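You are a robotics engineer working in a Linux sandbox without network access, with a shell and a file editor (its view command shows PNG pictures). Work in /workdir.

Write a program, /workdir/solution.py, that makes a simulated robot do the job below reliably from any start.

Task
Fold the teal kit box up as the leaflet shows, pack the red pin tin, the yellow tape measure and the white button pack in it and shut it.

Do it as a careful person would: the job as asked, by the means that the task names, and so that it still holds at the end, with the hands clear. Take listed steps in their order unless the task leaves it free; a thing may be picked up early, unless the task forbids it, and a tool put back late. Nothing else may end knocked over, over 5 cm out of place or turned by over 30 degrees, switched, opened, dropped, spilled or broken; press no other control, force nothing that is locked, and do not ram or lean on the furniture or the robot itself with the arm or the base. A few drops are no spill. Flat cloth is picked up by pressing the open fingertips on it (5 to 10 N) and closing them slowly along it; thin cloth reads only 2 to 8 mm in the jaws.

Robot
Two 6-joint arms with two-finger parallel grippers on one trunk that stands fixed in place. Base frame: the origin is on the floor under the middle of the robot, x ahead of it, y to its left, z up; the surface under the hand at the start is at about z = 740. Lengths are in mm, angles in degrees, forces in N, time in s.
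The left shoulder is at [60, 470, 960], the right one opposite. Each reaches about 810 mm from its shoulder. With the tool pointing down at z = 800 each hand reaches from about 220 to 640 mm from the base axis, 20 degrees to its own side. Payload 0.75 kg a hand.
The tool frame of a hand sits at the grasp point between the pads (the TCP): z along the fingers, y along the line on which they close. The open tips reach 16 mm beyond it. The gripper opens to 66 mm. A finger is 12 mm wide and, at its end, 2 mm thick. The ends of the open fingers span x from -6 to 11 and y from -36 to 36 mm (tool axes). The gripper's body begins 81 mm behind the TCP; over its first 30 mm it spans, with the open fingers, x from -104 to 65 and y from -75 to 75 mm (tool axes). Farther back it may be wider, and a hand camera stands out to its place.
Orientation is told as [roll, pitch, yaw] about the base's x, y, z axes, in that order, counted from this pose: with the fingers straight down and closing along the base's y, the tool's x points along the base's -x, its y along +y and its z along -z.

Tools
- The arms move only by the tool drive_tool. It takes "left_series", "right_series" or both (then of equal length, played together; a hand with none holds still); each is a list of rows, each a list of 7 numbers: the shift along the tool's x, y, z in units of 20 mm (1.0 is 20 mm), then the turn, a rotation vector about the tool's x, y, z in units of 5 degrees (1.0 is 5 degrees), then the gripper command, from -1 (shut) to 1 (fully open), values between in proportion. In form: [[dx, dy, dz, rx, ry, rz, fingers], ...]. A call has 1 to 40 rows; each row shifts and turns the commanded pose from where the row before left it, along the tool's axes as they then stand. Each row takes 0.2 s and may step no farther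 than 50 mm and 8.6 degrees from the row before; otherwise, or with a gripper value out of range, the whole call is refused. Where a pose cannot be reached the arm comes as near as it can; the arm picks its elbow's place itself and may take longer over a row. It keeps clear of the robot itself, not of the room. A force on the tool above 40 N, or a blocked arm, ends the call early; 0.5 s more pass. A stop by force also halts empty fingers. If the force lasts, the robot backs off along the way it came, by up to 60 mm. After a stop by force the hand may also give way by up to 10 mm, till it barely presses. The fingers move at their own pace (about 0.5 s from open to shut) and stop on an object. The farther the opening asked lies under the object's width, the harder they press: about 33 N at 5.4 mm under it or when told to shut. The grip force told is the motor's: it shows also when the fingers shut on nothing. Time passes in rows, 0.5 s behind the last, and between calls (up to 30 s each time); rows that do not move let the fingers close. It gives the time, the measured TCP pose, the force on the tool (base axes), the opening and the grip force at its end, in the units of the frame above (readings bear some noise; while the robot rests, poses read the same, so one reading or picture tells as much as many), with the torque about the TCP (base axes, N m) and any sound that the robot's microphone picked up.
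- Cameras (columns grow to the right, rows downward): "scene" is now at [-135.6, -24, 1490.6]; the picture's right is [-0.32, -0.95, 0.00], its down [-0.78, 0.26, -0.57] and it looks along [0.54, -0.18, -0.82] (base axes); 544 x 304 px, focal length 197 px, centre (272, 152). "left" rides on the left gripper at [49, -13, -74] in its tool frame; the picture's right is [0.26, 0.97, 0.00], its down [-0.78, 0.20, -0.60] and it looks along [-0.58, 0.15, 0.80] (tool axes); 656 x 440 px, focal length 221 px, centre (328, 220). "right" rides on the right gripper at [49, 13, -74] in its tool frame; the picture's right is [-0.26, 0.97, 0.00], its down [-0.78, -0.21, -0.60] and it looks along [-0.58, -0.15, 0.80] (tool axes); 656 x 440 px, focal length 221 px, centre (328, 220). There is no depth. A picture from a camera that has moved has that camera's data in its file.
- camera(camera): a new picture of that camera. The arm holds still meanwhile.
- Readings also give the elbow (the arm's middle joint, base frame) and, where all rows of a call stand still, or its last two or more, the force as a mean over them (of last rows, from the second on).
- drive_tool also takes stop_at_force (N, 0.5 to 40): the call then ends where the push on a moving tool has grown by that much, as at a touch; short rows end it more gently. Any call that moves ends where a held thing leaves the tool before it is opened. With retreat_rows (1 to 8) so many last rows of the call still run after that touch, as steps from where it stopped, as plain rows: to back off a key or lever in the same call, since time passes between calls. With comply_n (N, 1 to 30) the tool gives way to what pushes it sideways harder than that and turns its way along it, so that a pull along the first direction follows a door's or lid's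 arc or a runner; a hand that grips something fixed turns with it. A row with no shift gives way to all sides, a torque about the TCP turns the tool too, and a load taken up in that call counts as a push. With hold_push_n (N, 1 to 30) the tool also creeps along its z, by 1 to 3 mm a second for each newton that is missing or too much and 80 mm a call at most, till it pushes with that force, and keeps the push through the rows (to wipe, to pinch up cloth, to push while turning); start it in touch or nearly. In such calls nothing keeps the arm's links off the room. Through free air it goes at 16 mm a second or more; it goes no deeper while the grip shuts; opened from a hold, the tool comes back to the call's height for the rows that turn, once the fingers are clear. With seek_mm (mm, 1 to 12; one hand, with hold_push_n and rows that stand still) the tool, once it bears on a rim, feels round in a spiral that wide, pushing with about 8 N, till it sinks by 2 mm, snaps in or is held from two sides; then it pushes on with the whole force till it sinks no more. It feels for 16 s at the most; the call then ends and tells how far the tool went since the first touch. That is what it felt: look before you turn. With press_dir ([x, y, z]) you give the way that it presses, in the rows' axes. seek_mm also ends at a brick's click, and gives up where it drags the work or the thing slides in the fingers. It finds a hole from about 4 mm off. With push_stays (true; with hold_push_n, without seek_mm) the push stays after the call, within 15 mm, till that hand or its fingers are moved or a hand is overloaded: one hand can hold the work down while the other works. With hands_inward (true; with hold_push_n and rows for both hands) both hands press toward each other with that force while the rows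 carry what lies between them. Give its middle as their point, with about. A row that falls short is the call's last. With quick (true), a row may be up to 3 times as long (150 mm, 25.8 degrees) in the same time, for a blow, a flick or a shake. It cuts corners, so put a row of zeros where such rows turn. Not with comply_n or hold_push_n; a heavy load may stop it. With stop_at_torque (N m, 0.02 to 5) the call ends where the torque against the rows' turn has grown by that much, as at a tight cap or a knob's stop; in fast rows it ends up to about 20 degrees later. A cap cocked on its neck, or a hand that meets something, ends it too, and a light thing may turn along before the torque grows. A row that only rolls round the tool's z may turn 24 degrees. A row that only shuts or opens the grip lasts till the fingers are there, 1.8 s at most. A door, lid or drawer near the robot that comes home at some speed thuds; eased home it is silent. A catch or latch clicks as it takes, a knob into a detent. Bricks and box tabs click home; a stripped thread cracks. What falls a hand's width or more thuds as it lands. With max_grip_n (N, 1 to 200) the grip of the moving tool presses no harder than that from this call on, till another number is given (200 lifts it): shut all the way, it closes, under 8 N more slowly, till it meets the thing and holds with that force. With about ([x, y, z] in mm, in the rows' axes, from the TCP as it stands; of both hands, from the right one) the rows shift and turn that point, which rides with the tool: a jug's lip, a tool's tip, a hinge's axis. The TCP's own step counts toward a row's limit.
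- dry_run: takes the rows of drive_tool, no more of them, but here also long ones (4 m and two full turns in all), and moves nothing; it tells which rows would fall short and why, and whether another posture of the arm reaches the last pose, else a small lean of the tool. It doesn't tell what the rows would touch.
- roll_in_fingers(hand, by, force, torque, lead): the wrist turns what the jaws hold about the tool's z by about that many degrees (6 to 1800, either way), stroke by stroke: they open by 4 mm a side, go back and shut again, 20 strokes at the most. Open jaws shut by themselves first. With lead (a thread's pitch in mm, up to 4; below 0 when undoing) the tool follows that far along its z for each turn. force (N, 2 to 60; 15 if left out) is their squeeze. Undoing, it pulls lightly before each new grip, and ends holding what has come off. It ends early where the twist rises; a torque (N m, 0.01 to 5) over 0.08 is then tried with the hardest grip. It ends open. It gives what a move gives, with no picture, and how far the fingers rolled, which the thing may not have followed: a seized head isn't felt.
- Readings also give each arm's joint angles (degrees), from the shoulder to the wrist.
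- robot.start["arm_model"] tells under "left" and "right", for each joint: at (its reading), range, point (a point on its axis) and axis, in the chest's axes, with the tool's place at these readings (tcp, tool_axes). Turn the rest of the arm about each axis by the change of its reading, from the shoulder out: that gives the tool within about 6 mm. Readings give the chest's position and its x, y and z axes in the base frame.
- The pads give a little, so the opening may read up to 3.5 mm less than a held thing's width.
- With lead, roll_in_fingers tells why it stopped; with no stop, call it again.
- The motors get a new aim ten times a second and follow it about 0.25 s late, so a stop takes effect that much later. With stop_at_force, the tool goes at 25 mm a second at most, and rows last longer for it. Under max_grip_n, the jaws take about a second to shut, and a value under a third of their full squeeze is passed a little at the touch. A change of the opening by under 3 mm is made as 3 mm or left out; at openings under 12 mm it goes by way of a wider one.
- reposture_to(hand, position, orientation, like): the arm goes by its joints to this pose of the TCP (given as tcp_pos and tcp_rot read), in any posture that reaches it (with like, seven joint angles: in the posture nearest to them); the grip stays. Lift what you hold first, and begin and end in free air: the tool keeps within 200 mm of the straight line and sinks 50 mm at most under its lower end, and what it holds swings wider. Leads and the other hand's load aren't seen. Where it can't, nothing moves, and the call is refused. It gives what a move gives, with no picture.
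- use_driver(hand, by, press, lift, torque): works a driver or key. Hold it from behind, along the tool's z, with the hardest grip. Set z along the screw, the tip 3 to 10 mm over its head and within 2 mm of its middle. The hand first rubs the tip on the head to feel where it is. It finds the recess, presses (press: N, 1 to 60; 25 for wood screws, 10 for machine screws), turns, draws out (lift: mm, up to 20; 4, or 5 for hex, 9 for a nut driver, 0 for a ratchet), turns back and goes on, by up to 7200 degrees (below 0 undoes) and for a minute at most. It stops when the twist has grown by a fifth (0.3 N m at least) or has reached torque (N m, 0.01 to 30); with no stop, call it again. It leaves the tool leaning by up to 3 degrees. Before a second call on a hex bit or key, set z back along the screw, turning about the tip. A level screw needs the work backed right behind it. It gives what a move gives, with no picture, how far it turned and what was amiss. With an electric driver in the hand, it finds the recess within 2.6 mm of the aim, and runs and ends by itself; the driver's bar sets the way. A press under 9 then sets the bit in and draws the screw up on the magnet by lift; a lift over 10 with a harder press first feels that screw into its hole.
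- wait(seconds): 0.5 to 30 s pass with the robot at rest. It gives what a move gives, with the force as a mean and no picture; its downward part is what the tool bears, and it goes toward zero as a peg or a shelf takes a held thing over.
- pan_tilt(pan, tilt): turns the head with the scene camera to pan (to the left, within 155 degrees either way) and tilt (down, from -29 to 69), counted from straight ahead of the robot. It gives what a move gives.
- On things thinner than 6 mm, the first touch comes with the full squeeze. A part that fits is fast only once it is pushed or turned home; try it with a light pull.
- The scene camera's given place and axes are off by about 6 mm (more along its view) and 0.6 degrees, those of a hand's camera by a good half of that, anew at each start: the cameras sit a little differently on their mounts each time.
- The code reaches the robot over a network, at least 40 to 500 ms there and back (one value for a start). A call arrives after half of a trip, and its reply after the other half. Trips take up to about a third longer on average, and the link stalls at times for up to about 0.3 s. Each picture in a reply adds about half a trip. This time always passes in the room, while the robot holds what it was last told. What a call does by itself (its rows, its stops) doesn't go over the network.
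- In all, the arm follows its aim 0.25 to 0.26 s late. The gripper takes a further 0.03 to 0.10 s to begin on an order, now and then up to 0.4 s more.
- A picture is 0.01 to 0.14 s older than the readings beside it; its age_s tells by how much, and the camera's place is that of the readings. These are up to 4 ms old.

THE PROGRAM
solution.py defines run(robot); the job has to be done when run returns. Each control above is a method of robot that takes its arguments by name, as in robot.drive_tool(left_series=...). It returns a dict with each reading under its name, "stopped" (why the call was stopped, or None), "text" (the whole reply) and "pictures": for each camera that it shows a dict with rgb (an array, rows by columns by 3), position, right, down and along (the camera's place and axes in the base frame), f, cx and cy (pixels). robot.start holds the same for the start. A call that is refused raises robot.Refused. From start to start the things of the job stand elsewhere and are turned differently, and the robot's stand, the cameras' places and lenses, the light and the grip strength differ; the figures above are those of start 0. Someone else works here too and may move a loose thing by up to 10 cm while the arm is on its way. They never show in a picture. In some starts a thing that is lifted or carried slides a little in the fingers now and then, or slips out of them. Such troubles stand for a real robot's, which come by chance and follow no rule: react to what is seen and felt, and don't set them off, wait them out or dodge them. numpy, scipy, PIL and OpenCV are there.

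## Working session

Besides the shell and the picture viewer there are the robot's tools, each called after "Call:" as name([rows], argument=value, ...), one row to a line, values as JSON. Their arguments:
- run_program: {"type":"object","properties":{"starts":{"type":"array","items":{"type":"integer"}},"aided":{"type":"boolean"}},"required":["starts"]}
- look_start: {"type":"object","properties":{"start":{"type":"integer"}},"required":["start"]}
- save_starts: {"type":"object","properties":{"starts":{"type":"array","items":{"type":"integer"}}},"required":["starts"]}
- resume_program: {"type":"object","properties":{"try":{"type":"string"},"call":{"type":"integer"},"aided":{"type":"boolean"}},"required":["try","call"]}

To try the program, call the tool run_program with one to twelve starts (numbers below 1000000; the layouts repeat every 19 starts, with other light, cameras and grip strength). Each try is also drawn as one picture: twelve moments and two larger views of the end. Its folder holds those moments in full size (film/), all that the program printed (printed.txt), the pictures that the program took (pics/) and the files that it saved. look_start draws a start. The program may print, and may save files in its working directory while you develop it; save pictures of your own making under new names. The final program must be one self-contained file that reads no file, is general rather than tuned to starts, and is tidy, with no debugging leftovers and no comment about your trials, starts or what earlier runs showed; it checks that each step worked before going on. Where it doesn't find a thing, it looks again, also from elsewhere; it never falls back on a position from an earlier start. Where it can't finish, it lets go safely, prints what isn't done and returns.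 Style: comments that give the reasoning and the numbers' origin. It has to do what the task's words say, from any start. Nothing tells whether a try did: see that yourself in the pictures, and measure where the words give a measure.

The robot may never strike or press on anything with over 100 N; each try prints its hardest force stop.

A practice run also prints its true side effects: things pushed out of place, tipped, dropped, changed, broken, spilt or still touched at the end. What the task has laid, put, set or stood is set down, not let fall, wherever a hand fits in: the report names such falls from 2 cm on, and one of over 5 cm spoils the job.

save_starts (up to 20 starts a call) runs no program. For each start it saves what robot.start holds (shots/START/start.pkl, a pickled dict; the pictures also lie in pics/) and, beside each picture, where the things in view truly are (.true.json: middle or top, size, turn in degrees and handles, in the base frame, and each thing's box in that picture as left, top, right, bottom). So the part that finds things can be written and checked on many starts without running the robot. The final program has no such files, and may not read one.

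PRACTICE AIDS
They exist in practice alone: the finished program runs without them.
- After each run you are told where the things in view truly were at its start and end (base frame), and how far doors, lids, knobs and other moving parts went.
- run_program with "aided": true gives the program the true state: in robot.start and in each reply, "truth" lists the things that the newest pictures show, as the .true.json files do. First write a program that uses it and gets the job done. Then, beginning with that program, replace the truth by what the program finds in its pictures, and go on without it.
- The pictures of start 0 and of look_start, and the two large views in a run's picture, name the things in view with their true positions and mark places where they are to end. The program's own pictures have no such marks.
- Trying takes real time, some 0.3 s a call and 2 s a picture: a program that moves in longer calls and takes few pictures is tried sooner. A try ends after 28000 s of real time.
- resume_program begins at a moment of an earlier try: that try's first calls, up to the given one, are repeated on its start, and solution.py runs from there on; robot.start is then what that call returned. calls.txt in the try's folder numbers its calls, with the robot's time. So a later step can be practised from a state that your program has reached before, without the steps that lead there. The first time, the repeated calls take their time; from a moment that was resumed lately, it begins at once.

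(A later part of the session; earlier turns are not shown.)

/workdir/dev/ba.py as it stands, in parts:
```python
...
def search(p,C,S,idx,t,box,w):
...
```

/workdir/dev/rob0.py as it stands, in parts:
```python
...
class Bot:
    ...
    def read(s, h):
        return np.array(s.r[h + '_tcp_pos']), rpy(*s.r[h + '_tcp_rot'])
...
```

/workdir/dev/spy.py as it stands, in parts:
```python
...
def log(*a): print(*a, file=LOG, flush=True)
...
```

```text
truly, parts that move: teal kit box front wall turns from 90 (shut) to 0 (open) degrees: -0 at the start, -0.1 to 0.8 on the way, 0.1 at the end; teal kit box wall top turns from 90 (shut) to 0 (open) degrees: -0 at the start, -0.1 to 0.9 on the way, 0.6 at the end; teal kit box inner wall turns from 90 (shut) to 0 (open) degrees: -0 at the start, -0 to 0.8 on the way, 0.6 at the end; teal kit box right front ear turns from 90 (shut) to 0 (open) degrees: -0 at the start, -29.9 to -0 on the way, -11.7 at the end; teal kit box right side turns from 90 (shut) to 0 (open) degrees: 0 at the start, 0 to 149.4 on the way, 82 at the end; teal kit box left front ear turns from 90 (shut) to 0 (open) degrees: -0 at the start, -73.6 to 0.1 on the way, -25.7 at the end; teal kit box left side turns from 90 (shut) to 0 (open) degrees: 0 at the start, 0 to 159.6 on the way, 85.8 at the end; teal kit box back wall turns from 90 (shut) to 0 (open) degrees: -0 at the start, -1.7 to 0.8 on the way, -0 at the end
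failed in fold_ears Failed('there is no room on the table for the next step') 407
failed in lock_front Failed('there is no room on the table for the next step') 432
failed in fold_flaps Failed('the far wing flap does not come off the table') 746
failed in stand_back TypeError("'NoneType' object is not subscriptable") 752
failed in pack_all Failed('the right hand cannot bring the red pin tin into the box') 772
failed in shut Failed('there is no room on the table for the next step') 779
x=286 y=508 yaw=3 to=0.6 in=0.6 Ff=-11.7 F=82 Nf=-25.7 N=85.8 Fb=-9.6 Fw=24.4 tu=0.9 Nw=1.1 Nb=-26.3 wall 3018

start 40: the program ran to its end; ended at 1630 s after 700 calls; force stops 3, the hardest at 48 N; side effects: none; picture: runs/052_start40/film.png
truly, at the start (base frame, mm): teal kit box middle [453.0, 83.0, 741.0], turned 5.0 degrees; red pin tin middle [450.0, -206.0, 759.0], turned -103.0 degrees; teal kit box inside top [453.0, 85.0, 743.0], turned 5.0 degrees; yellow tape measure middle [537.0, -230.0, 758.0], turned -126.0 degrees; white button pack middle [624.0, -255.0, 759.0], turned -110.0 degrees; teal kit box left side middle [339.0, 73.0, 741.0], turned to 0.0 degrees (shut 90.0, open 0.0); teal kit box left front ear middle [348.0, -29.0, 741.0], turned to -0.0 degrees (shut 90.0, open 0.0); teal kit box left back ear middle [330.0, 174.0, 741.0], turned to 0.0 degrees (shut 90.0, open 0.0); teal kit box front wall middle [462.0, -19.0, 741.0], turned to -0.0 degrees (shut 90.0, open 0.0); teal kit box back wall middle [444.0, 185.0, 741.0], turned to -0.0 degrees (shut 90.0, open 0.0); teal kit box wall top middle [464.0, -47.0, 741.0], turned to -0.0 degrees (shut 90.0, open 0.0); teal kit box inner wall middle [467.0, -76.0, 741.0], turned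 to -0.0 degrees (shut 90.0, open 0.0); teal kit box left lid wing middle [332.0, 276.0, 741.0], turned to 0.0 degrees (shut 90.0, open 0.0); teal kit box right side middle [567.0, 93.0, 741.0], turned to 0.0 degrees (shut 90.0, open 0.0); teal kit box lid middle [435.0, 282.0, 741.0], turned to 0.0 degrees (shut 90.0, open 0.0); teal kit box right front ear middle [576.0, -9.0, 741.0], turned to -0.0 degrees (shut 90.0, open 0.0)
truly, at the end (base frame, mm): teal kit box middle [275.0, -103.0, 741.0], turned -1.0 degrees; red pin tin middle [437.0, -235.0, 759.0], turned -93.0 degrees; teal kit box inside top [275.0, -101.0, 743.0], turned -1.0 degrees; yellow tape measure middle [529.0, -245.0, 758.0], turned -119.0 degrees; white button pack middle [617.0, -259.0, 759.0], turned -103.0 degrees; teal kit box lid flap middle [279.0, 167.0, 799.0], turned to 68.2 degrees (shut 90.0, open 0.0); teal kit box inner wall middle [273.0, -227.0, 787.0], turned to 0.3 degrees (shut 90.0, open 0.0); teal kit box right front ear middle [336.0, -180.0, 769.0], turned to 83.8 degrees (shut 90.0, open 0.0); teal kit box left front ear middle [209.0, -176.0, 772.0], turned to 87.8 degrees (shut 90.0, open 0.0); teal kit box wall top middle [273.0, -228.0, 759.0], turned to 77.3 degrees (shut 90.0, open 0.0); teal kit box right lid wing middle [363.0, 92.0, 782.0], turned to 90.5 degrees (shut 90.0, open 0.0); teal kit box front wall middle [274.0, -204.0, 749.0], turned to 15.9 degrees (shut 90.0, open 0.0); teal kit box lid middle [278.0, 94.0, 763.0], turned to 6.7 degrees (shut 90.0, open 0.0); teal kit box right side middle [366.0, -104.0, 767.0], turned to 86.1 degrees (shut 90.0, open 0.0); teal kit box left side middle [181.0, -102.0, 767.0], turned to 79.2 degrees (shut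 90.0, open 0.0); teal kit box left back ear middle [210.0, -23.0, 772.0], turned to 77.3 degrees (shut 90.0, open 0.0)
truly, parts that move: teal kit box left side turns from 90 (shut) to 0 (open) degrees: 0 at the start, 0 to 157.8 on the way, 79.2 at the end; teal kit box left front ear turns from 90 (shut) to 0 (open) degrees: -0 at the start, -67 to 168.6 on the way, 87.8 at the end; teal kit box left back ear turns from 90 (shut) to 0 (open) degrees: 0 at the start, -67 to 149.8 on the way, 77.3 at the end; teal kit box front wall turns from 90 (shut) to 0 (open) degrees: -0 at the start, -0.8 to 82.1 on the way, 15.9 at the end; teal kit box back wall turns from 90 (shut) to 0 (open) degrees: -0 at the start, -1 to 88 on the way, 6 at the end; teal kit box wall top turns from 90 (shut) to 0 (open) degrees: -0 at the start, -0 to 153.6 on the way, 77.3 at the end; teal kit box inner wall turns from 90 (shut) to 0 (open) degrees: -0 at the start, -0.1 to 13.1 on the way, 0.3 at the end; teal kit box left lid wing turns from 90 (shut) to 0 (open) degrees: 0 at the start, 0 to 166.6 on the way, 90.1 at the end
failed in lock_front Failed('the right arm does not reach [391.  24. 796.]') 716
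failed in pack_all Failed('the right hand cannot bring the white button pack into the box 1404
failed in shut Failed('the lid does not stay shut') 1619
x=275 y=-103 yaw=-1 N=79.2 Nf=87.8 Nb=77.3 fr=15.9 ba=6 to=77.3 Nw=90.1 F=86.1 li=6.7 Ff=83.8 Fw=90.5 Fb=76.1 tu=68.2 wall 6042

start 42: the program ran to its end; ended at 452 s after 250 calls; force stops 2, the hardest at 46 N; side effects: kit box inner is still touched; picture: runs/052_start42/film.png
truly, at the start (base frame, mm): teal kit box middle [300.0, 7.0, 741.0], turned 25.0 degrees; red pin tin middle [548.0, -260.0, 759.0], turned 88.0 degrees; teal kit box inside top [300.0, 9.0, 743.0], turned 25.0 degrees; yellow tape measure middle [458.0, -253.0, 758.0], turned 65.0 degrees; white button pack middle [369.0, -245.0, 759.0], turned 81.0 degrees; notions board middle [458.0, -253.0, 744.0], turned 85.0 degrees; teal kit box back wall middle [257.0, 99.0, 741.0], turned to -0.0 degrees (shut 90.0, open 0.0); teal kit box inner wall middle [369.0, -137.0, 741.0], turned to -0.0 degrees (shut 90.0, open 0.0); teal kit box right side middle [404.0, 56.0, 741.0], turned to -0.0 degrees (shut 90.0, open 0.0); teal kit box left side middle [197.0, -42.0, 741.0], turned to 0.0 degrees (shut 90.0, open 0.0); teal kit box right back ear middle [360.0, 148.0, 741.0], turned to 0.0 degrees (shut 90.0, open 0.0); teal kit box left back ear middle [153.0, 50.0, 741.0], turned to 0.0 degrees (shut 90.0, open 0.0); teal kit box front wall middle [344.0, -85.0, 741.0], turned to -0.0 degrees (shut 90.0, open 0.0); teal kit box wall top middle [357.0, -111.0, 741.0], turned to -0.0 degrees (shut 90.0, open 0.0); teal kit box lid middle [215.0, 187.0, 741.0], turned to -0.0 degrees (shut 90.0, open 0.0); teal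 kit box right front ear middle [448.0, -36.0, 741.0], turned to -0.0 degrees (shut 90.0, open 0.0)
truly, at the end (base frame, mm): teal kit box middle [337.0, 302.0, 742.0], turned -10.0 degrees; red pin tin middle [548.0, -260.0, 759.0], turned 88.0 degrees; teal kit box inside top [337.0, 304.0, 743.0], turned -10.0 degrees; yellow tape measure middle [458.0, -253.0, 758.0], turned 65.0 degrees; teal kit box inner wall middle [310.0, 145.0, 741.0], turned to 0.1 degrees (shut 90.0, open 0.0); teal kit box wall top middle [314.0, 173.0, 741.0], turned to -0.1 degrees (shut 90.0, open 0.0); teal kit box front wall middle [319.0, 202.0, 741.0], turned to 0.0 degrees (shut 90.0, open 0.0); teal kit box right front ear middle [413.0, 185.0, 766.0], turned to -5.7 degrees (shut 90.0, open 0.0); teal kit box left front ear middle [206.0, 221.0, 742.0], turned to 0.8 degrees (shut 90.0, open 0.0); teal kit box lid middle [370.0, 499.0, 741.0], turned to 0.0 degrees (shut 90.0, open 0.0); teal kit box right side middle [428.0, 287.0, 767.0], turned to 81.7 degrees (shut 90.0, open 0.0); teal kit box back wall middle [354.0, 403.0, 742.0], turned to -0.0 degrees (shut 90.0, open 0.0); teal kit box right lid wing middle [473.0, 484.0, 742.0], turned to 0.4 degrees (shut 90.0, open 0.0); teal kit box right back ear middle [448.0, 386.0, 766.0], turned to -5.8 degrees (shut 90.0, open 0.0); teal kit box lid flap middle [386.0, 590.0, 742.0], turned to 0.2 degrees (shut 90.0, open 0.0); teal kit box left side middle [224.0, 322.0, 742.0], turned to 0.4 degrees (shut 90.0, open 0.0)
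truly, parts that move: teal kit box back wall turns from 90 (shut) to 0 (open) degrees: -0 at the start, -0.1 to 1.1 on the way, -0 at the end; teal kit box inner wall turns from 90 (shut) to 0 (open) degrees: -0 at the start, -0 to 0.1 on the way, 0.1 at the end; teal kit box right side turns from 90 (shut) to 0 (open) degrees: -0 at the start, -0 to 147.5 on the way, 81.7 at the end; teal kit box left side turns from 90 (shut) to 0 (open) degrees: 0 at the start, 0 to 0.4 on the way, 0.4 at the end; teal kit box right back ear turns from 90 (shut) to 0 (open) degrees: 0 at the start, -23.7 to 0 on the way, -5.8 at the end; teal kit box left back ear turns from 90 (shut) to 0 (open) degrees: 0 at the start, 0 to 1.1 on the way, 0.9 at the end; teal kit box front wall turns from 90 (shut) to 0 (open) degrees: -0 at the start, -0 to 0.9 on the way, 0 at the end; teal kit box wall top turns from 90 (shut) to 0 (open) degrees: -0 at the start, -0.1 to 0.2 on the way, -0.1 at the end
failed in fold_sides Failed('the right hand was stopped on its way') 371
failed in fold_ears Failed('the right hand was stopped on its way') 385
failed in lock_front Failed('the right hand was stopped on its way') 398
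failed in fold_flaps Failed('the right hand was stopped on its way') 408
failed in stand_back Failed('the right hand was stopped on its way') 426
failed in pack_all Failed('the right hand cannot bring the red pin tin into the box') 433
failed in shut Failed('the right hand was stopped on its way') 448
x=337 y=302 yaw=-10 F=81.7 Fb=-5.8 Nb=0.9 Ff=-5.7 Nf=0.8 wall 1757

start 47: the program ran to its end; ended at 1651 s after 821 calls; force stops 2, the hardest at 42 N; side effects: kb tape is still touched; picture: runs/052_start47/film.png
truly, at the start (base frame, mm): teal kit box middle [304.0, 22.0, 741.0], turned 27.0 degrees; red pin tin middle [278.0, -313.0, 759.0], turned -87.0 degrees; teal kit box inside top [303.0, 23.0, 743.0], turned 27.0 degrees; yellow tape measure middle [368.0, -312.0, 758.0], turned -110.0 degrees; white button pack middle [458.0, -311.0, 759.0], turned -94.0 degrees; teal kit box front wall middle [350.0, -69.0, 741.0], turned to -0.0 degrees (shut 90.0, open 0.0); teal kit box left side middle [202.0, -30.0, 741.0], turned to 0.0 degrees (shut 90.0, open 0.0); notions board middle [368.0, -312.0, 744.0], turned -90.0 degrees; teal kit box left front ear middle [249.0, -121.0, 741.0], turned to -0.0 degrees (shut 90.0, open 0.0); teal kit box wall top middle [364.0, -95.0, 741.0], turned to -0.0 degrees (shut 90.0, open 0.0); teal kit box inner wall middle [376.0, -120.0, 741.0], turned to -0.0 degrees (shut 90.0, open 0.0); teal kit box back wall middle [257.0, 113.0, 741.0], turned to -0.0 degrees (shut 90.0, open 0.0); teal kit box left back ear middle [156.0, 60.0, 741.0], turned to 0.0 degrees (shut 90.0, open 0.0); teal kit box right side middle [406.0, 74.0, 741.0], turned to -0.0 degrees (shut 90.0, open 0.0); teal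 kit box right front ear middle [452.0, -17.0, 741.0], turned to -0.0 degrees (shut 90.0, open 0.0); teal kit box right back ear middle [360.0, 165.0, 741.0], turned to 0.0 degrees (shut 90.0, open 0.0)
truly, at the end (base frame, mm): teal kit box middle [358.0, 87.0, 741.0], turned -10.0 degrees; red pin tin middle [331.0, 118.0, 753.0], turned -102.0 degrees; teal kit box inside top [358.0, 89.0, 743.0], turned -10.0 degrees; yellow tape measure middle [354.0, 54.0, 764.0], turned 128.0 degrees; white button pack middle [392.0, 105.0, 753.0], turned 80.0 degrees; teal kit box inner wall middle [346.0, 18.0, 769.0], turned to 103.0 degrees (shut 90.0, open 0.0); teal kit box front wall middle [345.0, 11.0, 767.0], turned to 89.6 degrees (shut 90.0, open 0.0); teal kit box wall top middle [346.0, 14.0, 793.0], turned to 76.0 degrees (shut 90.0, open 0.0); teal kit box right front ear middle [405.0, 5.0, 768.0], turned to 89.8 degrees (shut 90.0, open 0.0); teal kit box left front ear middle [286.0, 25.0, 768.0], turned to 89.8 degrees (shut 90.0, open 0.0); teal kit box right side middle [446.0, 72.0, 767.0], turned to 88.5 degrees (shut 90.0, open 0.0); teal kit box left side middle [269.0, 102.0, 767.0], turned to 88.5 degrees (shut 90.0, open 0.0); teal kit box right back ear middle [432.0, 156.0, 768.0], turned to 75.0 degrees (shut 90.0, open 0.0); teal kit box left back ear middle [310.0, 177.0, 768.0], turned to 74.2 degrees (shut 90.0, open 0.0); teal kit box back wall middle [375.0, 188.0, 743.0], turned to 2.4 degrees (shut 90.0, open 0.0); teal kit box lid middle [390.0, 279.0, 768.0], turned to 17.6 degrees (shut 90.0, open 0.0)
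truly, parts that move: teal kit box front wall turns from 90 (shut) to 0 (open) degrees: -0 at the start, -0 to 91.2 on the way, 89.6 at the end; teal kit box left side turns from 90 (shut) to 0 (open) degrees: 0 at the start, 0 to 154.5 on the way, 88.5 at the end; teal kit box left front ear turns from 90 (shut) to 0 (open) degrees: -0 at the start, -55.6 to 169.3 on the way, 89.8 at the end; teal kit box wall top turns from 90 (shut) to 0 (open) degrees: -0 at the start, -0.1 to 110.9 on the way, 76 at the end; teal kit box inner wall turns from 90 (shut) to 0 (open) degrees: -0 at the start, -0 to 107 on the way, 103 at the end; teal kit box back wall turns from 90 (shut) to 0 (open) degrees: -0 at the start, -1.1 to 20.2 on the way, 2.4 at the end; teal kit box left back ear turns from 90 (shut) to 0 (open) degrees: 0 at the start, -55.5 to 144.4 on the way, 74.2 at the end; teal kit box right side turns from 90 (shut) to 0 (open) degrees: -0 at the start, -0 to 158.3 on the way, 88.5 at the end
failed in stand_back Failed('there is no room on the table for the next step') 1531
failed in pack_all RuntimeError('time cap') 1649
x=358 y=87 yaw=-10 fr=89.6 N=88.5 Nf=89.8 to=76 in=103 ba=2.4 Nb=74.2 F=88.5 Ff=89.8 Fb=75 li=17.6 Fw=90.4 tu=48.3 Nw=88.4 wall 6588

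start 48: the program ran to its end; ended at 964 s after 428 calls; force stops 15, the hardest at 58 N; side effects: kb board was pushed out of place; picture: runs/052_start48/film.png
truly, at the start (base frame, mm): teal kit box middle [273.0, 165.0, 741.0], turned -20.0 degrees; red pin tin middle [479.0, -141.0, 759.0], turned 123.0 degrees; teal kit box inside top [273.0, 167.0, 743.0], turned -20.0 degrees; yellow tape measure middle [402.0, -186.0, 758.0], turned 100.0 degrees; white button pack middle [324.0, -232.0, 759.0], turned 116.0 degrees; notions board middle [402.0, -186.0, 744.0], turned 120.0 degrees; teal kit box right side middle [380.0, 125.0, 741.0], turned to 0.0 degrees (shut 90.0, open 0.0); teal kit box right front ear middle [344.0, 29.0, 741.0], turned to -0.0 degrees (shut 90.0, open 0.0); teal kit box front wall middle [237.0, 69.0, 741.0], turned to -0.0 degrees (shut 90.0, open 0.0); teal kit box right back ear middle [416.0, 220.0, 741.0], turned to 0.0 degrees (shut 90.0, open 0.0); teal kit box back wall middle [308.0, 261.0, 741.0], turned to -0.0 degrees (shut 90.0, open 0.0); box leaflet middle [577.0, 161.0, 873.0], turned -89.0 degrees; teal kit box wall top middle [227.0, 42.0, 741.0], turned to -0.0 degrees (shut 90.0, open 0.0); teal kit box inner wall middle [217.0, 15.0, 741.0], turned to -0.0 degrees (shut 90.0, open 0.0); teal kit box left side middle [165.0, 205.0, 741.0], turned to -0.0 degrees (shut 90.0, open 0.0); teal kit box left back ear middle [201.0, 300.0, 741.0], turned to 0.0 degrees (shut 90.0, open 0.0)
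truly, at the end (base frame, mm): teal kit box middle [221.0, 111.0, 742.0], turned 50.0 degrees; red pin tin middle [578.0, -312.0, 759.0], turned 128.0 degrees; teal kit box inside top [220.0, 112.0, 743.0], turned 50.0 degrees; yellow tape measure middle [492.0, -331.0, 758.0], turned 97.0 degrees; white button pack middle [395.0, -339.0, 759.0], turned 108.0 degrees; teal kit box inner wall middle [328.0, 23.0, 781.0], turned to 0.7 degrees (shut 90.0, open 0.0); teal kit box wall top middle [320.0, 30.0, 755.0], turned to 56.1 degrees (shut 90.0, open 0.0); teal kit box front wall middle [300.0, 46.0, 747.0], turned to 11.3 degrees (shut 90.0, open 0.0); teal kit box left front ear middle [227.0, -42.0, 742.0], turned to 0.7 degrees (shut 90.0, open 0.0); teal kit box right front ear middle [364.0, 127.0, 765.0], turned to -22.4 degrees (shut 90.0, open 0.0); teal kit box left side middle [148.0, 23.0, 742.0], turned to 0.5 degrees (shut 90.0, open 0.0); teal kit box right side middle [280.0, 183.0, 768.0], turned to 82.0 degrees (shut 90.0, open 0.0); teal kit box right back ear middle [201.0, 212.0, 771.0], turned to 75.9 degrees (shut 90.0, open 0.0); teal kit box back wall middle [142.0, 176.0, 742.0], turned to -0.4 degrees (shut 90.0, open 0.0); notions board middle [483.0, -314.0, 744.0], turned 113.0 degrees; box leaflet middle [659.0, 174.0, 873.0], turned -82.0 degrees
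truly, parts that move: teal kit box right side turns from 90 (shut) to 0 (open) degrees: 0 at the start, 0 to 156.5 on the way, 82 at the end; teal kit box right front ear turns from 90 (shut) to 0 (open) degrees: -0 at the start, -63.1 to -0 on the way, -22.4 at the end; teal kit box front wall turns from 90 (shut) to 0 (open) degrees: -0 at the start, -0.6 to 80.7 on the way, 11.3 at the end; teal kit box right back ear turns from 90 (shut) to 0 (open) degrees: 0 at the start, -63.1 to 148.2 on the way, 75.9 at the end; teal kit box back wall turns from 90 (shut) to 0 (open) degrees: -0 at the start, -1.2 to 1.4 on the way, -0.4 at the end; teal kit box wall top turns from 90 (shut) to 0 (open) degrees: -0 at the start, -0 to 112 on the way, 56.1 at the end; teal kit box inner wall turns from 90 (shut) to 0 (open) degrees: -0 at the start, -5.3 to 13.4 on the way, 0.7 at the end; teal kit box left side turns from 90 (shut) to 0 (open) degrees: -0 at the start, -0 to 1.4 on the way, 0.5 at the end
failed in fold_sides Failed('there is no room on the table for the next step') 323
failed in fold_ears Failed('the near back ear does not stay folded') 561
failed in lock_front Failed('there is no room on the table for the next step') 790
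failed in fold_flaps Failed('there is no room on the table for the next step') 816
failed in stand_back TypeError("'NoneType' object is not subscriptable") 849
failed in pack_all Failed('the right hand cannot bring the white button pack into the box 919
failed in shut Failed('there is no room on the table for the next step') 927
x=221 y=111 yaw=50 F=82 Ff=-22.4 fr=11.3 Fb=75.9 to=56.1 in=0.7 Nb=0.9 Nf=0.7 wall 3873
```

```bash
cd /workdir/runs; for d in 052*; do echo $d; grep CHECKPOINT $d/log.txt | awk '{printf "%s@%s/%d ", $2,$4,$6}'; echo; done
```

```text
052_start31
fold_sides@157/343 fold_ears@243/495 lock_front@320/643 fold_flaps@519/1080 pack_all@654/1319 
052_start32
fold_sides@146/326 fold_ears@274/531 fold_flaps@559/1183 stand_back@606/1271 
052_start33
fold_sides@285/579 fold_ears@412/779 lock_front@511/949 fold_flaps@696/1303 pack_all@808/1498 
052_start34

052_start35
fold_sides@166/409 fold_ears@282/639 fold_flaps@596/1382 stand_back@662/1530 
052_start36
fold_sides@191/438 fold_ears@348/734 fold_flaps@716/1575 
052_start37
fold_sides@213/416 fold_flaps@627/1149 stand_back@676/1235 pack_all@750/1358 
052_start39
fold_sides@176/393 
052_start40
fold_sides@143/353 fold_ears@250/568 fold_flaps@481/1185 stand_back@554/1352 
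052_start42

052_start47
fold_sides@159/336 fold_ears@305/565 lock_front@390/717 fold_flaps@704/1421 
052_start48
```

```bash
cd /workdir/dev
cat > ev.py <<'E'
import re, sys, glob
run = sys.argv[1]
for d in sorted(glob.glob(f'/workdir/runs/{run}*')):
    L = open(d + '/log.txt').read().split('\n'); out = []; cur = None; last = None
    for l in L:
        m = re.match(r'>(lift|stroke) (.*?) (left|right)', l)
        if m:
            ab = {'far': 'F', 'near': 'N', 'tuck': 'tu', 'far wing': 'Fw', 'near wing': 'Nw'}[m[2]]; cur = (m[1], ab, m[3][0])
            if (ab) != last: out.append(f'| {ab}:'); last = ab
        elif l.startswith('>best_placing'): out.append('P')
        elif l.startswith('   !') and 'stopped' in l and 'left the tool' not in l and cur: out.append('!')
        elif l.startswith('   ->') and cur:
            v = re.search(rf'\b{cur[1]}=(-?[\d.]+)', l); out.append(('s' if cur[0] == 'stroke' else '') + ('r' if cur[2] == 'r' else '') + (f'{float(v[1]):.0f}' if v else '0') + ('T' if 'tilt' in l else '')); cur = None
    print(d[-2:], ' '.join(out))
E
python3 ev.py 052
```

```text
31 | F: 2 21 33 s77 s83 P | N: 0 21 40 ! s78 ! s81 | Fw: 2 24 32 53 s88 s90 P | Nw: 5 24 30 53 s90 | tu: 22 31 44 s62 P P P P P P
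32 | F: 7 26 36 s76 s82 P | N: 22 39 ! s79 ! s84 P P P P P P P P | Fw: 11 16 19 18 22 21 23 P 34 s83 s91 P | Nw: 25 48 s86 ! s91 | tu: 26 38 s61 P P P P P P
33 P | F: r1 r8 ! r7 r10 r13 P 26 49 P sr49 P s78 s83 P | N: 28 54 ! s81 P P P | Fw: 5 23 37 s87 s92 P | Nw: 22 45 s88 s91 | tu: 1 13 37 s60 P P P P P P
34 P | F: 22 29 P 51 s81 P P P P P P P P P P
35 P | F: 3 24 43 s78 s84 P | N: 22 42 ! s80 s89 P P | Fw: 9 15 28 45 s86 s93 | Nw: 0 12 33 s85 s92 | tu: 24 50 P
36 P | F: ! 6 24 38 P s77 s83 P | N: 23 41 s81 P P P P | Fw: 9 16 16 17 P 18 33 ! s33 P 59 s88 s91 P | Nw: 32 60 s90 | tu: 27 47 s62 P
37 | F: 5 24 P 39 P s77 s83 P | N: 0 20 40 ! s79 ! s88 P P P P P P P P | Fw: 11 P 26 41 P s86 s91 P | Nw: 27 48 s90 | tu: 1 27 27 51 P
39 | F: 5 24 36 P s77 s84 P | N: 7 28 49 ! s82T P P P P P P P P P P | Fw: 8 15 20 22 23 24 24 24 24 24 24 24 P 24 P 24 P P P P P P
40 P | F: 5 24 42 s78 s85 | N: 27 50 ! s81 P P | Fw: 9 15 15 16 16 24 28 38 s86 s92 | Nw: 25 58 s92 | tu: 25 54 P
42 P | F: 8 22 P 35 P ! s77 ! s82 P P P P P
47 | F: 20 33 P 54 ! s83 P | N: 24 43 s81 P P P | Fw: 6 27 36 s44 P s85 s91 P | Nw: 0 9 14 13 14 12 13 13 13 13 14 30 40 s89 s93 | tu: 26 49 P P P P P P P P
48 | F: 8 13 27 P 46 P s82 P P P P P P P P P P P P P P P P P P P P P P P P
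```

```bash
cd /workdir/dev; cat > ev2.py <<'E'
import re, sys, glob
run = sys.argv[1]
for d in sorted(glob.glob(f'/workdir/runs/{run}*')):
    L = open(d + '/log.txt').read().split('\n'); out = []; pos = None; m0 = ''; pend = None
    for i, l in enumerate(L):
        if l.startswith('  margin'): m0 = l.split()[1][:5] + str(round(float(l.split()[2])))
        if l.startswith('   ->'):
            g = lambda k: round(float((re.search(rf'\b{k}=(-?[\d.]+)', l) or [0, 0])[1])); pos = f"{g('x')},{g('y')},{g('yaw')}" + ('T' if 'tilt' in l else '')
        if l.startswith('<best_placing'):
            want = ','.join(str(round(float(v))) for v in re.findall(r'-?[\d.]+', l.split('cpu')[0])) or 'None'
            nxt = next((j for j in range(i, len(L)) if L[j].startswith(('  margin', 'Trace', 'CHECK'))), len(L))
            obs = [x for x in L[i:nxt] if x.startswith('   ->')]; stops = sum(x.startswith('   !') and 'left the tool' not in x for x in L[i:nxt])
            got = ''
            if obs: l2 = obs[-1]; g = lambda k: round(float((re.search(rf'\b{k}=(-?[\d.]+)', l2) or [0, 0])[1])); got = f"={g('x')},{g('y')},{g('yaw')}" + ('T' if 'tilt' in l2 else '')
            s = f"{m0}({pos})>{want}{got}{'!' * stops}"
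            if not out or out[-1] != s: out.append(s)
        if l.startswith(('Failed', 'solmod.Failed', 'TypeError', 'RuntimeError')) or '.Failed:' in l: out.append('FAIL'); break
    print(d[-2:], ' '.join(out))
E
python3 ev2.py 052
```

```text
31 strok-18(338,73,20)>396,60,5=396,59,9 strok-20(379,38,6)>384,40,0=388,38,3 back_-2(427,-27,-6)>426,-20,-5=427,-20,-4 back_-15(429,-18,-5)>None FAIL
32 strok-25(322,154,3)>384,160,10=385,159,9 ear_s-25(418,167,8)>336,160,-10=356,155,-6 ear_s-14(356,157,-6)>360,120,0=366,120,-1 creas-6(366,120,-1)>360,220,0=371,212,0 roll_-25(376,212,0)>None FAIL
33 strok-9(272,-2,3)>324,-20,0=322,-20,0! strok-1(283,-8,-7)>318,20,-5=315,17,-5 strok-4(294,15,-3)>312,20,0=307,20,-1 strok-15(288,24,-4)>324,20,0=317,21,-1 strok-25(307,23,-3)>378,260,-10=393,233,-5! ear_s-25(401,231,-5)>342,200,-10=348,204,-9 ear_s-25(349,207,-9)>342,-20,10=341,4,7 strok-11(367,25,-1)>366,20,5=362,20,2 strok-25(328,-9,-2)>354,0,-10=357,-3,-8 back_-7(365,-34,-10)>366,-40,-10=363,-40,-10 back_-20(368,-32,-10)>None FAIL
34 strok-9(285,55,11)>312,120,0=315,122,0 strok-8(296,120,3)>312,140,0=320,143,0 strok-25(318,142,-1)>366,320,-15=318,142,-1!! FAIL
35 strok-3(385,117,-4)>360,120,-5=365,118,-5 strok-25(340,114,-4)>390,120,0=389,119,0 ear_s-9(417,122,1)>360,120,5=365,119,3 roll_0(375,121,5)>378,100,5=382,99,5 FAIL
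36 strok-5(289,34,8)>318,100,5=316,94,6 strok-8(291,84,11)>318,80,15=314,78,15 strok-25(308,78,12)>378,300,-10=379,285,-8 ear_s-25(386,285,-9)>342,180,0=345,186,-1 ear_s-3(345,187,-1)>348,200,-5=347,199,-5 ear_s-25(348,199,-5)>330,160,0=331,161,0 ear_s-25(331,161,0)>360,100,10=358,103,9 FAIL
37 strok-2(281,131,-12)>306,140,-5=305,141,-5 strok-7(290,140,-4)>324,140,0=318,140,0 strok-25(308,143,-2)>372,140,10=368,143,10 ear_s-2(387,152,9)>330,180,0=331,180,2 ear_s-25(332,180,2)>354,140,0=351,145,1 ear_s-12(351,145,1)>354,140,0 FAIL
39 strok-12(271,149,23)>300,160,25=294,157,25 strok-25(289,156,21)>372,340,-10=370,331,-10 ear_s-25(348,335,-8T)>312,200,5=401,507,-2 ear_s-25(401,507,-2)>None FAIL
40 strok-25(453,83,5)>438,100,10=439,98,9 ear_s-14(416,94,10)>408,80,-10=415,75,-8 roll_-2(424,71,-8)>408,80,-10=407,79,-10 FAIL
42 strok-1(300,7,25)>306,100,0=303,93,4 strok-6(281,89,6)>312,80,0=312,80,2 strok-6(299,78,3)>306,60,25=309,65,19 strok-25(292,66,16)>360,320,-25=339,303,-9!!!!! strok-25(339,303,-9)>360,320,-25!!!!!! FAIL
47 strok-14(284,8,31)>324,0,25=333,-1,29!! strok-20(325,-7,29)>366,260,-20=365,234,-14 ear_s-25(383,230,-13)>348,200,-10=352,203,-11 ear_s-25(352,203,-11)>336,160,-10=339,163,-10 ear_s-25(339,164,-10)>348,120,10=358,122,6 strok-7(312,81,4)>342,100,-10=355,97,-5 strok-4(340,84,-7)>336,80,-10=340,79,-10 shut_12(373,107,-11)>354,80,-10=356,78,-10 back_-6(355,80,-10)>354,80,-10 back_-18(358,87,-10)>None FAIL
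48 strok-5(257,168,-14)>300,200,-10=300,193,-9 strok-3(291,194,-9)>324,200,0=319,195,-1 strok-25(317,196,-3)>None FAIL
```

```bash
cd /workdir/dev; cat > sec <<'E'
#!/bin/bash
# sec RUNDIR_SUFFIX from-regex lines width
sed 's/  */ /g; s/\[ /[/g; s/ \]/]/g' $(ls -d /workdir/runs/$1* | tail -1)/log.txt | awk -v n=${3:-30} "/$2/{f=1} f&&c<n{print; c++}" | sed 's/\.\([] ]\)/\1/g' | cut -c1-${4:-130}
E
chmod +x sec; ./sec 052_start31 '>raise_back' 22 150; ./sec 052_start47 '>raise_back' 14 150;  ./sec 052_start32 '>raise_back' 24 150
```

```text
>raise_back near wing
 526 go r [-8 11 8] e[-7.8 3.5 -5.1] F[1 1 3] o0 g25 | 
 527 go r [-6 10 10] e[-6.1 2.4 -3] F[4 7 -5] o0 g26 | 
 528 go r [-1 7 11] e[-0.8 -1.2 -2.3] F[-1 0 -4] o0 g25 | 
 529 go r [1 8 13] e[1.4 0.4 0.1] F[-1 0 -4] o0 g26 | 
 530 press r [0 9 3] e[0.1 1.2 0.3] F[0 2 20] o0 g26 | z=741
 531 lift_lid l [-86 193 56] e[-1.4 -1.7 0.6] F[-1 0 2] o28 g0 | 
 532 lift_lid l [-84 194 56] e[1 -1.3 0.4] F[4 -2 -2] o28 g0 | 
 533 lift_lid l [-87 194 23] e[-2.1 -1.1 -0.5] F[-2 1 3] o28 g0 | 
 534 lift_lid l [-85 194 23] e[-0 -0.7 -0.1] F[1 -1 1] o2 g14 | 
 535 lift_lid l [-79 174 76] e[5.7 5 -1.6] F[-5 4 -7] o2 g15 | x=427 y=-27 yaw=-6 z=744 tilt=2 in=90.1 to=89.1 ba=14.9 Nw=88.2 li=15.3
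 536 lift_lid l [-75 129 112] e[9.7 8.8 -1.6] F[-9 15 -11] o3 g16 | x=428 y=-26 yaw=-7 z=749 tilt=6 in=98.5 N=88.3 to=80.6 Nb=78.4 ba=21.5 F=88.2 Nw=9
 537 lift_lid l [-78 181 130] e[2.2 3.1 3.2] F[0 0 -3] o30 g0 | x=427 y=-28 yaw=-6 z=741 tilt=0 Nb=76.4 ba=2.9 Nw=88.4 li=11.9 Fb=75.7
 538 go l [-7 286 71] e[-7.1 -7.9 -1.2] F[-4 0 3] o0 g13 | 
 -> 539 x=427 y=-28 yaw=-6 in=99.2 Nf=89.9 N=88.6 to=79.8 fr=89.5 Nb=76.4 ba=2.9 F=88.6 Nw=88.4 Ff=89.6 li=11.9 Fb=75.7 Fw=89.9 tu=61.7
 540 let_go r [0 8 82] e[0.5 -1.2 -1.2] F[-1 0 -5] o0 g26 | y=-27
 -> 543 x=427 y=-27 yaw=-6 in=99.2 Nf=89.9 N=88.6 to=79.8 fr=89.5 Nb=76.4 ba=3.1 F=88.6 Nw=88.4 Ff=89.6 li=11.9 Fb=75.7 Fw=89.9 tu=61.7
 margin back_step -2.3
>best_placing
<best_placing [426 -20 -5] cpu 2.4
 544 go l [22 203 93] e[18.1 5.3 18.8] F[2 0 3] o0 g13 | 
 545 go r [2 -16 74] e[0.4 -0.5 -0.2] F[-5 -7 0] o0 g26 | 
>raise_back near wing
 726 go r [1 8 9] e[1.4 0.5 -4.3] F[-1 -3 2] o0 g25 | 
 727 go r [2 8 12] e[1.6 0.4 -1.3] F[5 11 -4] o0 g25 | 
 728 go r [0 8 12] e[0.5 -0.4 -0.6] F[4 10 -5] o0 g25 | 
 729 press r [1 10 3] e[0.5 2 0.2] F[1 2 18] o0 g25 | z=741
 730 lift_lid l [-85 196 57] e[-1.6 0.9 1.3] F[1 0 2] o28 g0 | 
 731 lift_lid l [-83 195 56] e[0.8 0.1 0.1] F[-4 1 2] o28 g0 | 
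 732 lift_lid l [-85 196 22] e[-1.2 0.9 -1.2] F[1 0 3] o28 g0 | 
 733 lift_lid l [-84 195 24] e[-0.2 0.5 0.2] F[2 0 1] o2 g14 | Nw=90.1
 734 lift_lid l [-84 173 74] e[-0.4 3.8 -3.7] F[-4 2 -8] o2 g14 | y=79 z=744 tilt=2 ba=13.9 li=15.6
 735 lift_lid l [-83 128 108] e[0.8 7.2 -5.7] F[-4 10 -10] o2 g14 | yaw=-11 z=750 tilt=6 to=84.1 in=95 ba=16.7 Nb=75.9 Fb=76.1 li=47.2
 736 lift_lid l [-86 177 128] e[-2.8 -3.7 5.3] F[0 0 -4] o30 g0 | x=355 yaw=-10 z=741 tilt=0 ba=0.3 Nb=74.2 Fb=75 li=13.1 Nw=89
 737 go l [1 292 72] e[1.4 -1.5 -0.2] F[-4 -1 3] o0 g15 | 
 -> 738 x=355 y=79 yaw=-10 fr=89.5 N=88.8 Nf=89.9 to=83.6 in=95.5 Nb=74.2 F=88.8 Ff=89.6 Fb=75 li=13.1 Fw=90.4 tu=48.6 Nw=89
>raise_back near wing
 585 go r [-1 7 15] e[-0.6 -0.5 2.1] F[1 2 2] o0 g24 | 
 586 go r [0 8 14] e[0.4 0.4 1.2] F[-2 -5 2] o0 g24 | 
 587 press r [1 8 3] e[0.6 -0 -0.2] F[0 -3 20] o0 g24 | y=87 z=741
 588 lift_lid l [-82 194 53] e[2.1 -1.4 -2.1] F[1 0 2] o28 g0 | 
 589 lift_lid l [-84 193 56] e[-0.4 -1.9 0.9] F[5 0 -4] o28 g0 | 
 590 lift_lid l [-84 195 56] e[0.3 -0.1 0.3] F[-1 -1 2] o28 g0 | 
 591 lift_lid l [-81 195 24] e[2.6 -0.5 0.3] F[0 -1 2] o28 g0 | 
 592 lift_lid l [-84 194 23] e[-0.4 -1.2 -0.3] F[1 -1 0] o2 g16 | Nw=89.2
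 593 lift_lid l [-79 173 79] e[4.7 3.7 1.3] F[-3 -2 -5] o2 g16 | x=369 y=90 yaw=-6 z=742 ba=29.7
 594 lift_lid l [-80 124 115] e[4.1 3.8 2] F[-3 5 -9] o3 g16 | z=743 tilt=1 N=76.4 ba=59.2 Nb=79.9 F=76.2 Fb=79.8 li=-1.1
 595 lift_lid l [-80 187 130] e[-0.4 9 -1.2] F[1 0 -4] o30 g0 | x=368 y=89 z=741 tilt=0 ba=18.8 Nb=75.6 Fb=74.1 Nw=87.9
 596 go l [-2 296 77] e[-2.4 2.7 4.9] F[-4 -2 4] o0 g23 | 
 -> 597 x=368 y=89 yaw=-6 N=76.4 fr=10.7 ba=18.8 Nf=80.7 Nb=75.6 to=57 in=1.2 F=76.2 Ff=83.2 Fb=74.1 li=-1 Nw=87.9 Fw=91.2 tu=60.9
 598 raise_back l [-3 255 50] e[-2.6 0.1 0.4] F[-4 0 3] o0 g23 | 
 599 raise_back l [-5 192 122] e[-5.4 -0.6 -4.1] F[4 1 -5] o0 g23 | x=369 y=88 ba=45 li=4.9
 600 raise_back l [-4 98 166] e[-4 1.1 -3.5] F[0 1 -4] o0 g23 | ba=77.7 Nb=85.9 F=74.3 Fb=85.5 li=9.4
 601 raise_back l [1 23 152] e[0.7 6.5 -1.6] F[-8 9 6] o0 g22 | ba=94.8 Nb=107.5 Fb=105.8 li=23 tu=56.8
 602 raise_back l [-4 242 131] e[1.3 -5.1 3] F[0 -1 -4] o0 g23 | ba=39.5 Nb=75.6 Fb=74.1 li=7.1
 603 let_go r [0 7 82] e[-1.3 0.3 -1] F[0 0 -4] o0 g24 | 
 -> 606 x=369 y=88 yaw=-6 N=75.7 fr=10.7 ba=39.5 Nf=80.7 Nb=75.6 to=57 in=1.2 F=74.1 Ff=83.2 Fb=74.1 li=7.1 Nw=87.9 Fw=91.2 tu=56.8
CHECKPOINT stand_back call 606 t 1271.4 x=369 y=88 yaw=-6 N=75.7 fr=10.7 ba=39.5 Nf=80.7 Nb=75.6 to=57 in=1.2 F=74.1 Ff=83.2 Fb=74.1 li=7.1 Nw=87.9 Fw
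 607 go l [-83 426 257] e[-4.9 0.6 -2.9] F[4 1 2] o66 g0 | 
>pack red pin tin
```

```bash
cd /workdir/dev; python3 - <<'E'
import re, glob
for d in sorted(glob.glob('/workdir/runs/052*')):
    L = open(d + '/log.txt').read().split('\n'); out = []; cur = None
    for l in L:
        m = re.match(r'>push_ear (\w)\w* (\w)\w* ear (\d+)', l)
        if m: cur = m[1].upper() + m[2]; mx = 0; smax = 0; el = m[3]
        elif cur:
            v = re.search(rf'\b{cur}=(-?[\d.]+)', l); s = re.search(rf'\b{cur[0]}=(-?[\d.]+)', l)
            if l.startswith('   ->'): out.append(f'{cur}({el}) {mx:.0f}>{float(v[1]) if v else 0:.0f} s{float(s[1]) if s else 0:.0f}'); cur = None
            elif v: mx = max(mx, float(v[1]))
    print(d[-2:], ' | '.join(out[:5]))
E
./sec 052_start35 '>crease_front' 62 118 | grep -v ' go '
```

```text
31 Fb(63) 148>76 s78 | Nb(55) 149>76 s78 | Ff(55) 158>82 s76 | Nf(55) 164>84 s78
32 Fb(55) 144>74 s78 | Nb(55) 148>76 s80 | Ff(55) 163>84 s76 | Nf(55) 169>87 s79
33 Fb(55) 146>75 s79 | Nb(55) 149>76 s80 | Ff(63) 158>81 s77 | Nf(55) 165>84 s74
34 Fb(55) 146>76 s80 | Nb(55) 0>0 s0 | Nb(55) 0>0 s0 | Nb(55) 0>0 s0 | Nb(55) 0>0 s0
35 Fb(63) 145>76 s80 | Nb(55) 152>79 s83 | Ff(55) 161>84 s78 | Nf(55) 171>90 s82
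36 Fb(55) 151>78 s77 | Nb(55) 147>76 s80 | Ff(55) 164>85 s76 | Nf(55) 168>88 s72
37 Fb(55) 146>75 s78
39 
40 Fb(63) 147>77 s80 | Nb(55) 150>78 s81 | Ff(55) 161>84 s80 | Nf(63) 169>88 s75
42 
47 Fb(55) 145>75 s80 | Nb(55) 144>74 s80 | Ff(55) 168>86 s75 | Nf(55) 169>86 s77
48 Fb(55) 148>77 s80 | Nb(55) 0>0 s0 | Nb(55) 0>0 s0 | Nb(55) 0>0 s0 | Nb(55) 0>0 s0
>crease_front
 288 get_under_front r [1 -181 15] e[0.9 2 0.3] F[-3 -4 4] o36 g0 | 
 289 get_under_front r [1 -182 18] e[1.3 1.6 3] F[5 3 -4] o36 g0 | 
 290 get_under_front r [-1 -183 16] e[-1.4 0.4 1.6] F[0 0 1] o36 g0 | 
 291 get_under_front r [-1 -183 14] e[-0.8 0.4 -0.2] F[-4 -2 4] o36 g0 | 
 292 get_under_front l [95 2 32] e[1.4 2.4 3.1] F[0 -2 2] o28 g0 | 
 293 get_under_front l [94 0 28] e[-0.1 0.1 -0.6] F[-5 5 3] o2 g12 | x=370 y=117 yaw=4 F=89
 294 get_under_front l [93 3 67] e[-0.8 3.2 -3.6] F[0 0 -5] o2 g13 | x=371 y=119 z=764 tilt=11 F=79
 295 get_under_front r [0 -157 15] e[0.1 0.1 0.4] F[-4 -3 3] o36 g0 | x=372 z=765
 296 get_under_front l [95 4 76] e[0.6 4.2 -2.8] F[0 0 -4] o28 g0 | y=117 yaw=5 z=744 tilt=2 in=1.4 to=1.7 fr=3 ba=1 F
 300 press l [0 52 7] e[-0.2 -5.2 0.6] F[-2 1 21] o0 g2 | y=117 z=741 tilt=0 to=2.7 fr=6 ba=0
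 301 crease_front r [1 -143 58] e[1 0.7 -0.8] F[1 -1 -6] o36 g0 | in=6.8 to=7.9 fr=25.2
 302 crease_front r [-1 -113 92] e[-1.3 -0.6 -1.1] F[-5 -7 0] o36 g1 | fr=53.3
 303 crease_front r [0 -156 14] e[0.3 1.4 0.9] F[-4 -2 5] o36 g0 | in=1.1 to=0.9 fr=19.1
 304 let_go l [0 48 52] e[0.2 -3.3 0.4] F[4 -2 -5] o0 g3 | z=742
 305 crease_front l [2 -108 29] e[2.3 -2.2 0.7] F[-3 4 3] o0 g3 | 
 306 crease_front l [-1 -104 26] e[-1 0.9 -2] F[3 -2 -4] o0 g3 | 
 307 crease_front l [0 -106 29] e[0.4 -0.8 0.5] F[4 -5 -4] o0 g2 | 
 308 crease_front l [2 -107 7] e[1.5 -1.9 0.9] F[1 -2 22] o0 g2 | tilt=1 in=8 to=9.2 fr=0.6
 309 crease_front r [0 -148 36] e[0.5 1.1 -1.4] F[2 -1 -8] o37 g2 | in=13.3 to=27.3
 310 crease_front r [-1 -128 53] e[-0.7 1.3 -0] F[-5 -8 1] o37 g2 | to=64.7
 311 crease_front r [-28 -186 25] e[8.1 0.4 7.1] F[4 -1 9] o0 g17 | in=-0.6 to=26.5
 312 crease_front r [-32 -141 37] e[4.1 1.5 5.2] F[-2 -5 0] o0 g17 | in=9.3 to=70.7
 313 crease_front r [-34 -133 35] e[1.8 -0.9 -0.2] F[-4 -8 3] o0 g17 | to=85
 314 crease_front r [-38 -121 33] e[-1.9 -0.3 -0.9] F[-3 -7 4] o0 g17 | to=105.1
 315 crease_front r [-38 -114 30] e[-1.7 -4 0.3] F[-11 -20 16] o0 g16 | x=374 y=118 yaw=4 in=5.9 to=118
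 316 crease_front r [-33 -171 29] e[1.6 2.4 0.3] F[4 3 -5] o0 g17 | in=1.4 to=60.3
 317 lock_front r [0 -176 124] e[-0.1 -0.6 -1] F[0 -1 -5] o66 g0 | 
 318 let_go l [1 -104 76] e[-1 2.1 -0.5] F[2 -3 -5] o0 g2 | y=117 tilt=0 fr=8.7
 -> 321 x=374 y=117 yaw=4 in=1.4 to=60.2 Nf=89.7 N=82.1 fr=8.7 Ff=83.8 Nb=79 F=84.3 Fb=76
 margin roll_step 2.6
 -> 325 x=374 y=117 yaw=4 in=1.4 to=60.2 Nf=89.7 N=82.1 fr=8.7 Ff=83.8 Nb=79 F=84.3 Fb=76
 margin roll_step 2.6
 328 press l [-2 52 7] e[-2.4 -4.5 0.8] F[-1 0 22] o0 g2 | z=741
>roll_front 22
 329 roll_front r [1 -155 76] e[0.5 3.4 1.3] F[0 0 2] o66 g0 | 
 330 roll_front r [2 -158 76] e[1.6 0.9 2] F[6 4 -4] o66 g0 | 
 331 roll_front r [-1 -159 75] e[-0.7 -0.5 0.6] F[5 3 -4] o66 g0 | 
 332 roll_front r [1 -111 35] e[1 -0.3 -2.1] F[-3 -4 3] o66 g0 | 
 333 roll_front r [0 -111 35] e[0.4 -0.5 -2] F[5 4 -6] o66 g0 | 
 334 roll_front r [-2 -111 36] e[-1.9 0.1 -0.8] F[1 1 -5] o66 g0 | 
 335 roll_front r [-1 -111 36] e[-0.9 -0.2 -0.4] F[0 0 -2] o66 g0 | 
 336 roll_front r [1 -99 28] e[1.1 0.8 -0.1] F[-5 -5 4] o66 g0 | fr=9.8
 337 roll_front r [1 -92 45] e[1 0.4 1.4] F[0 -2 -6] o66 g1 | fr=30
 338 roll_front r [1 -86 52] e[1 -2.7 -3.5] F[-1 -4 -5] o66 g0 | fr=42.2
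 339 roll_front r [1 -74 63] e[0.8 -1.3 -1.3] F[-1 -6 -4] o66 g0 | z=742 fr=65.6 Ff=85.3
 340 roll_front r [1 -60 70] e[0.8 1.7 1.7] F[-5 -9 3] o66 g1 | z=741 to=57.4 Nf=99.4 fr=91.2 Ff=98.6 F=83.1
 341 roll_front r [-1 -62 56] e[-0.9 -0.9 4.2] F[-3 -5 3] o46 g0 | in=3.3 to=64.8 Nf=97.3 N=83.6 fr=89.6 Ff=97.3
 342 roll_front r [-1 -58 47] e[-0.5 0.1 -1] F[-2 -8 5] o46 g0 | y=118 in=10.8 to=79 Nf=98.8 N=87.4 fr=90.8 Ff=98.9 F=
 343 roll_front r [-2 -57 37] e[-2.1 -1.1 -6.3] F[-1 -7 4] o46 g0 | in=12.3 to=96.5 Nf=93.8 N=90.8 Ff=93.2 F=90.3
 344 roll_front r [-3 -60 49] e[-3.4 -0.8 -4.6] F[5 4 -5] o50 g2 | in=6.8 to=74.7 Nf=89.5 fr=88.1 Ff=90.4 F=87.6
 345 roll_front r [-1 -55 49] e[-0.7 1 1.9] F[-4 -8 2] o50 g0 | to=81 fr=90.5 Ff=93
 346 roll_front r [-3 -56 36] e[-2.9 -0 -4] F[-3 -8 5] o46 g0 | in=14.3 to=97.8 Ff=91.8 F=90.3
 347 roll_front r [-3 -56 32] e[-2.8 0.7 -3.4] F[-7 -14 6] o43 g5 | in=26.4 Ff=90.2
 348 roll_front r [-2 -58 32] e[-2.3 1.6 6.3] F[5 9 6] o39 g7 | in=30.4
 349 roll_front r [2 -60 20] e[2.4 2.3 1.9] F[2 1 2] o28 g2 | x=375 y=121 yaw=5 in=54.1
```

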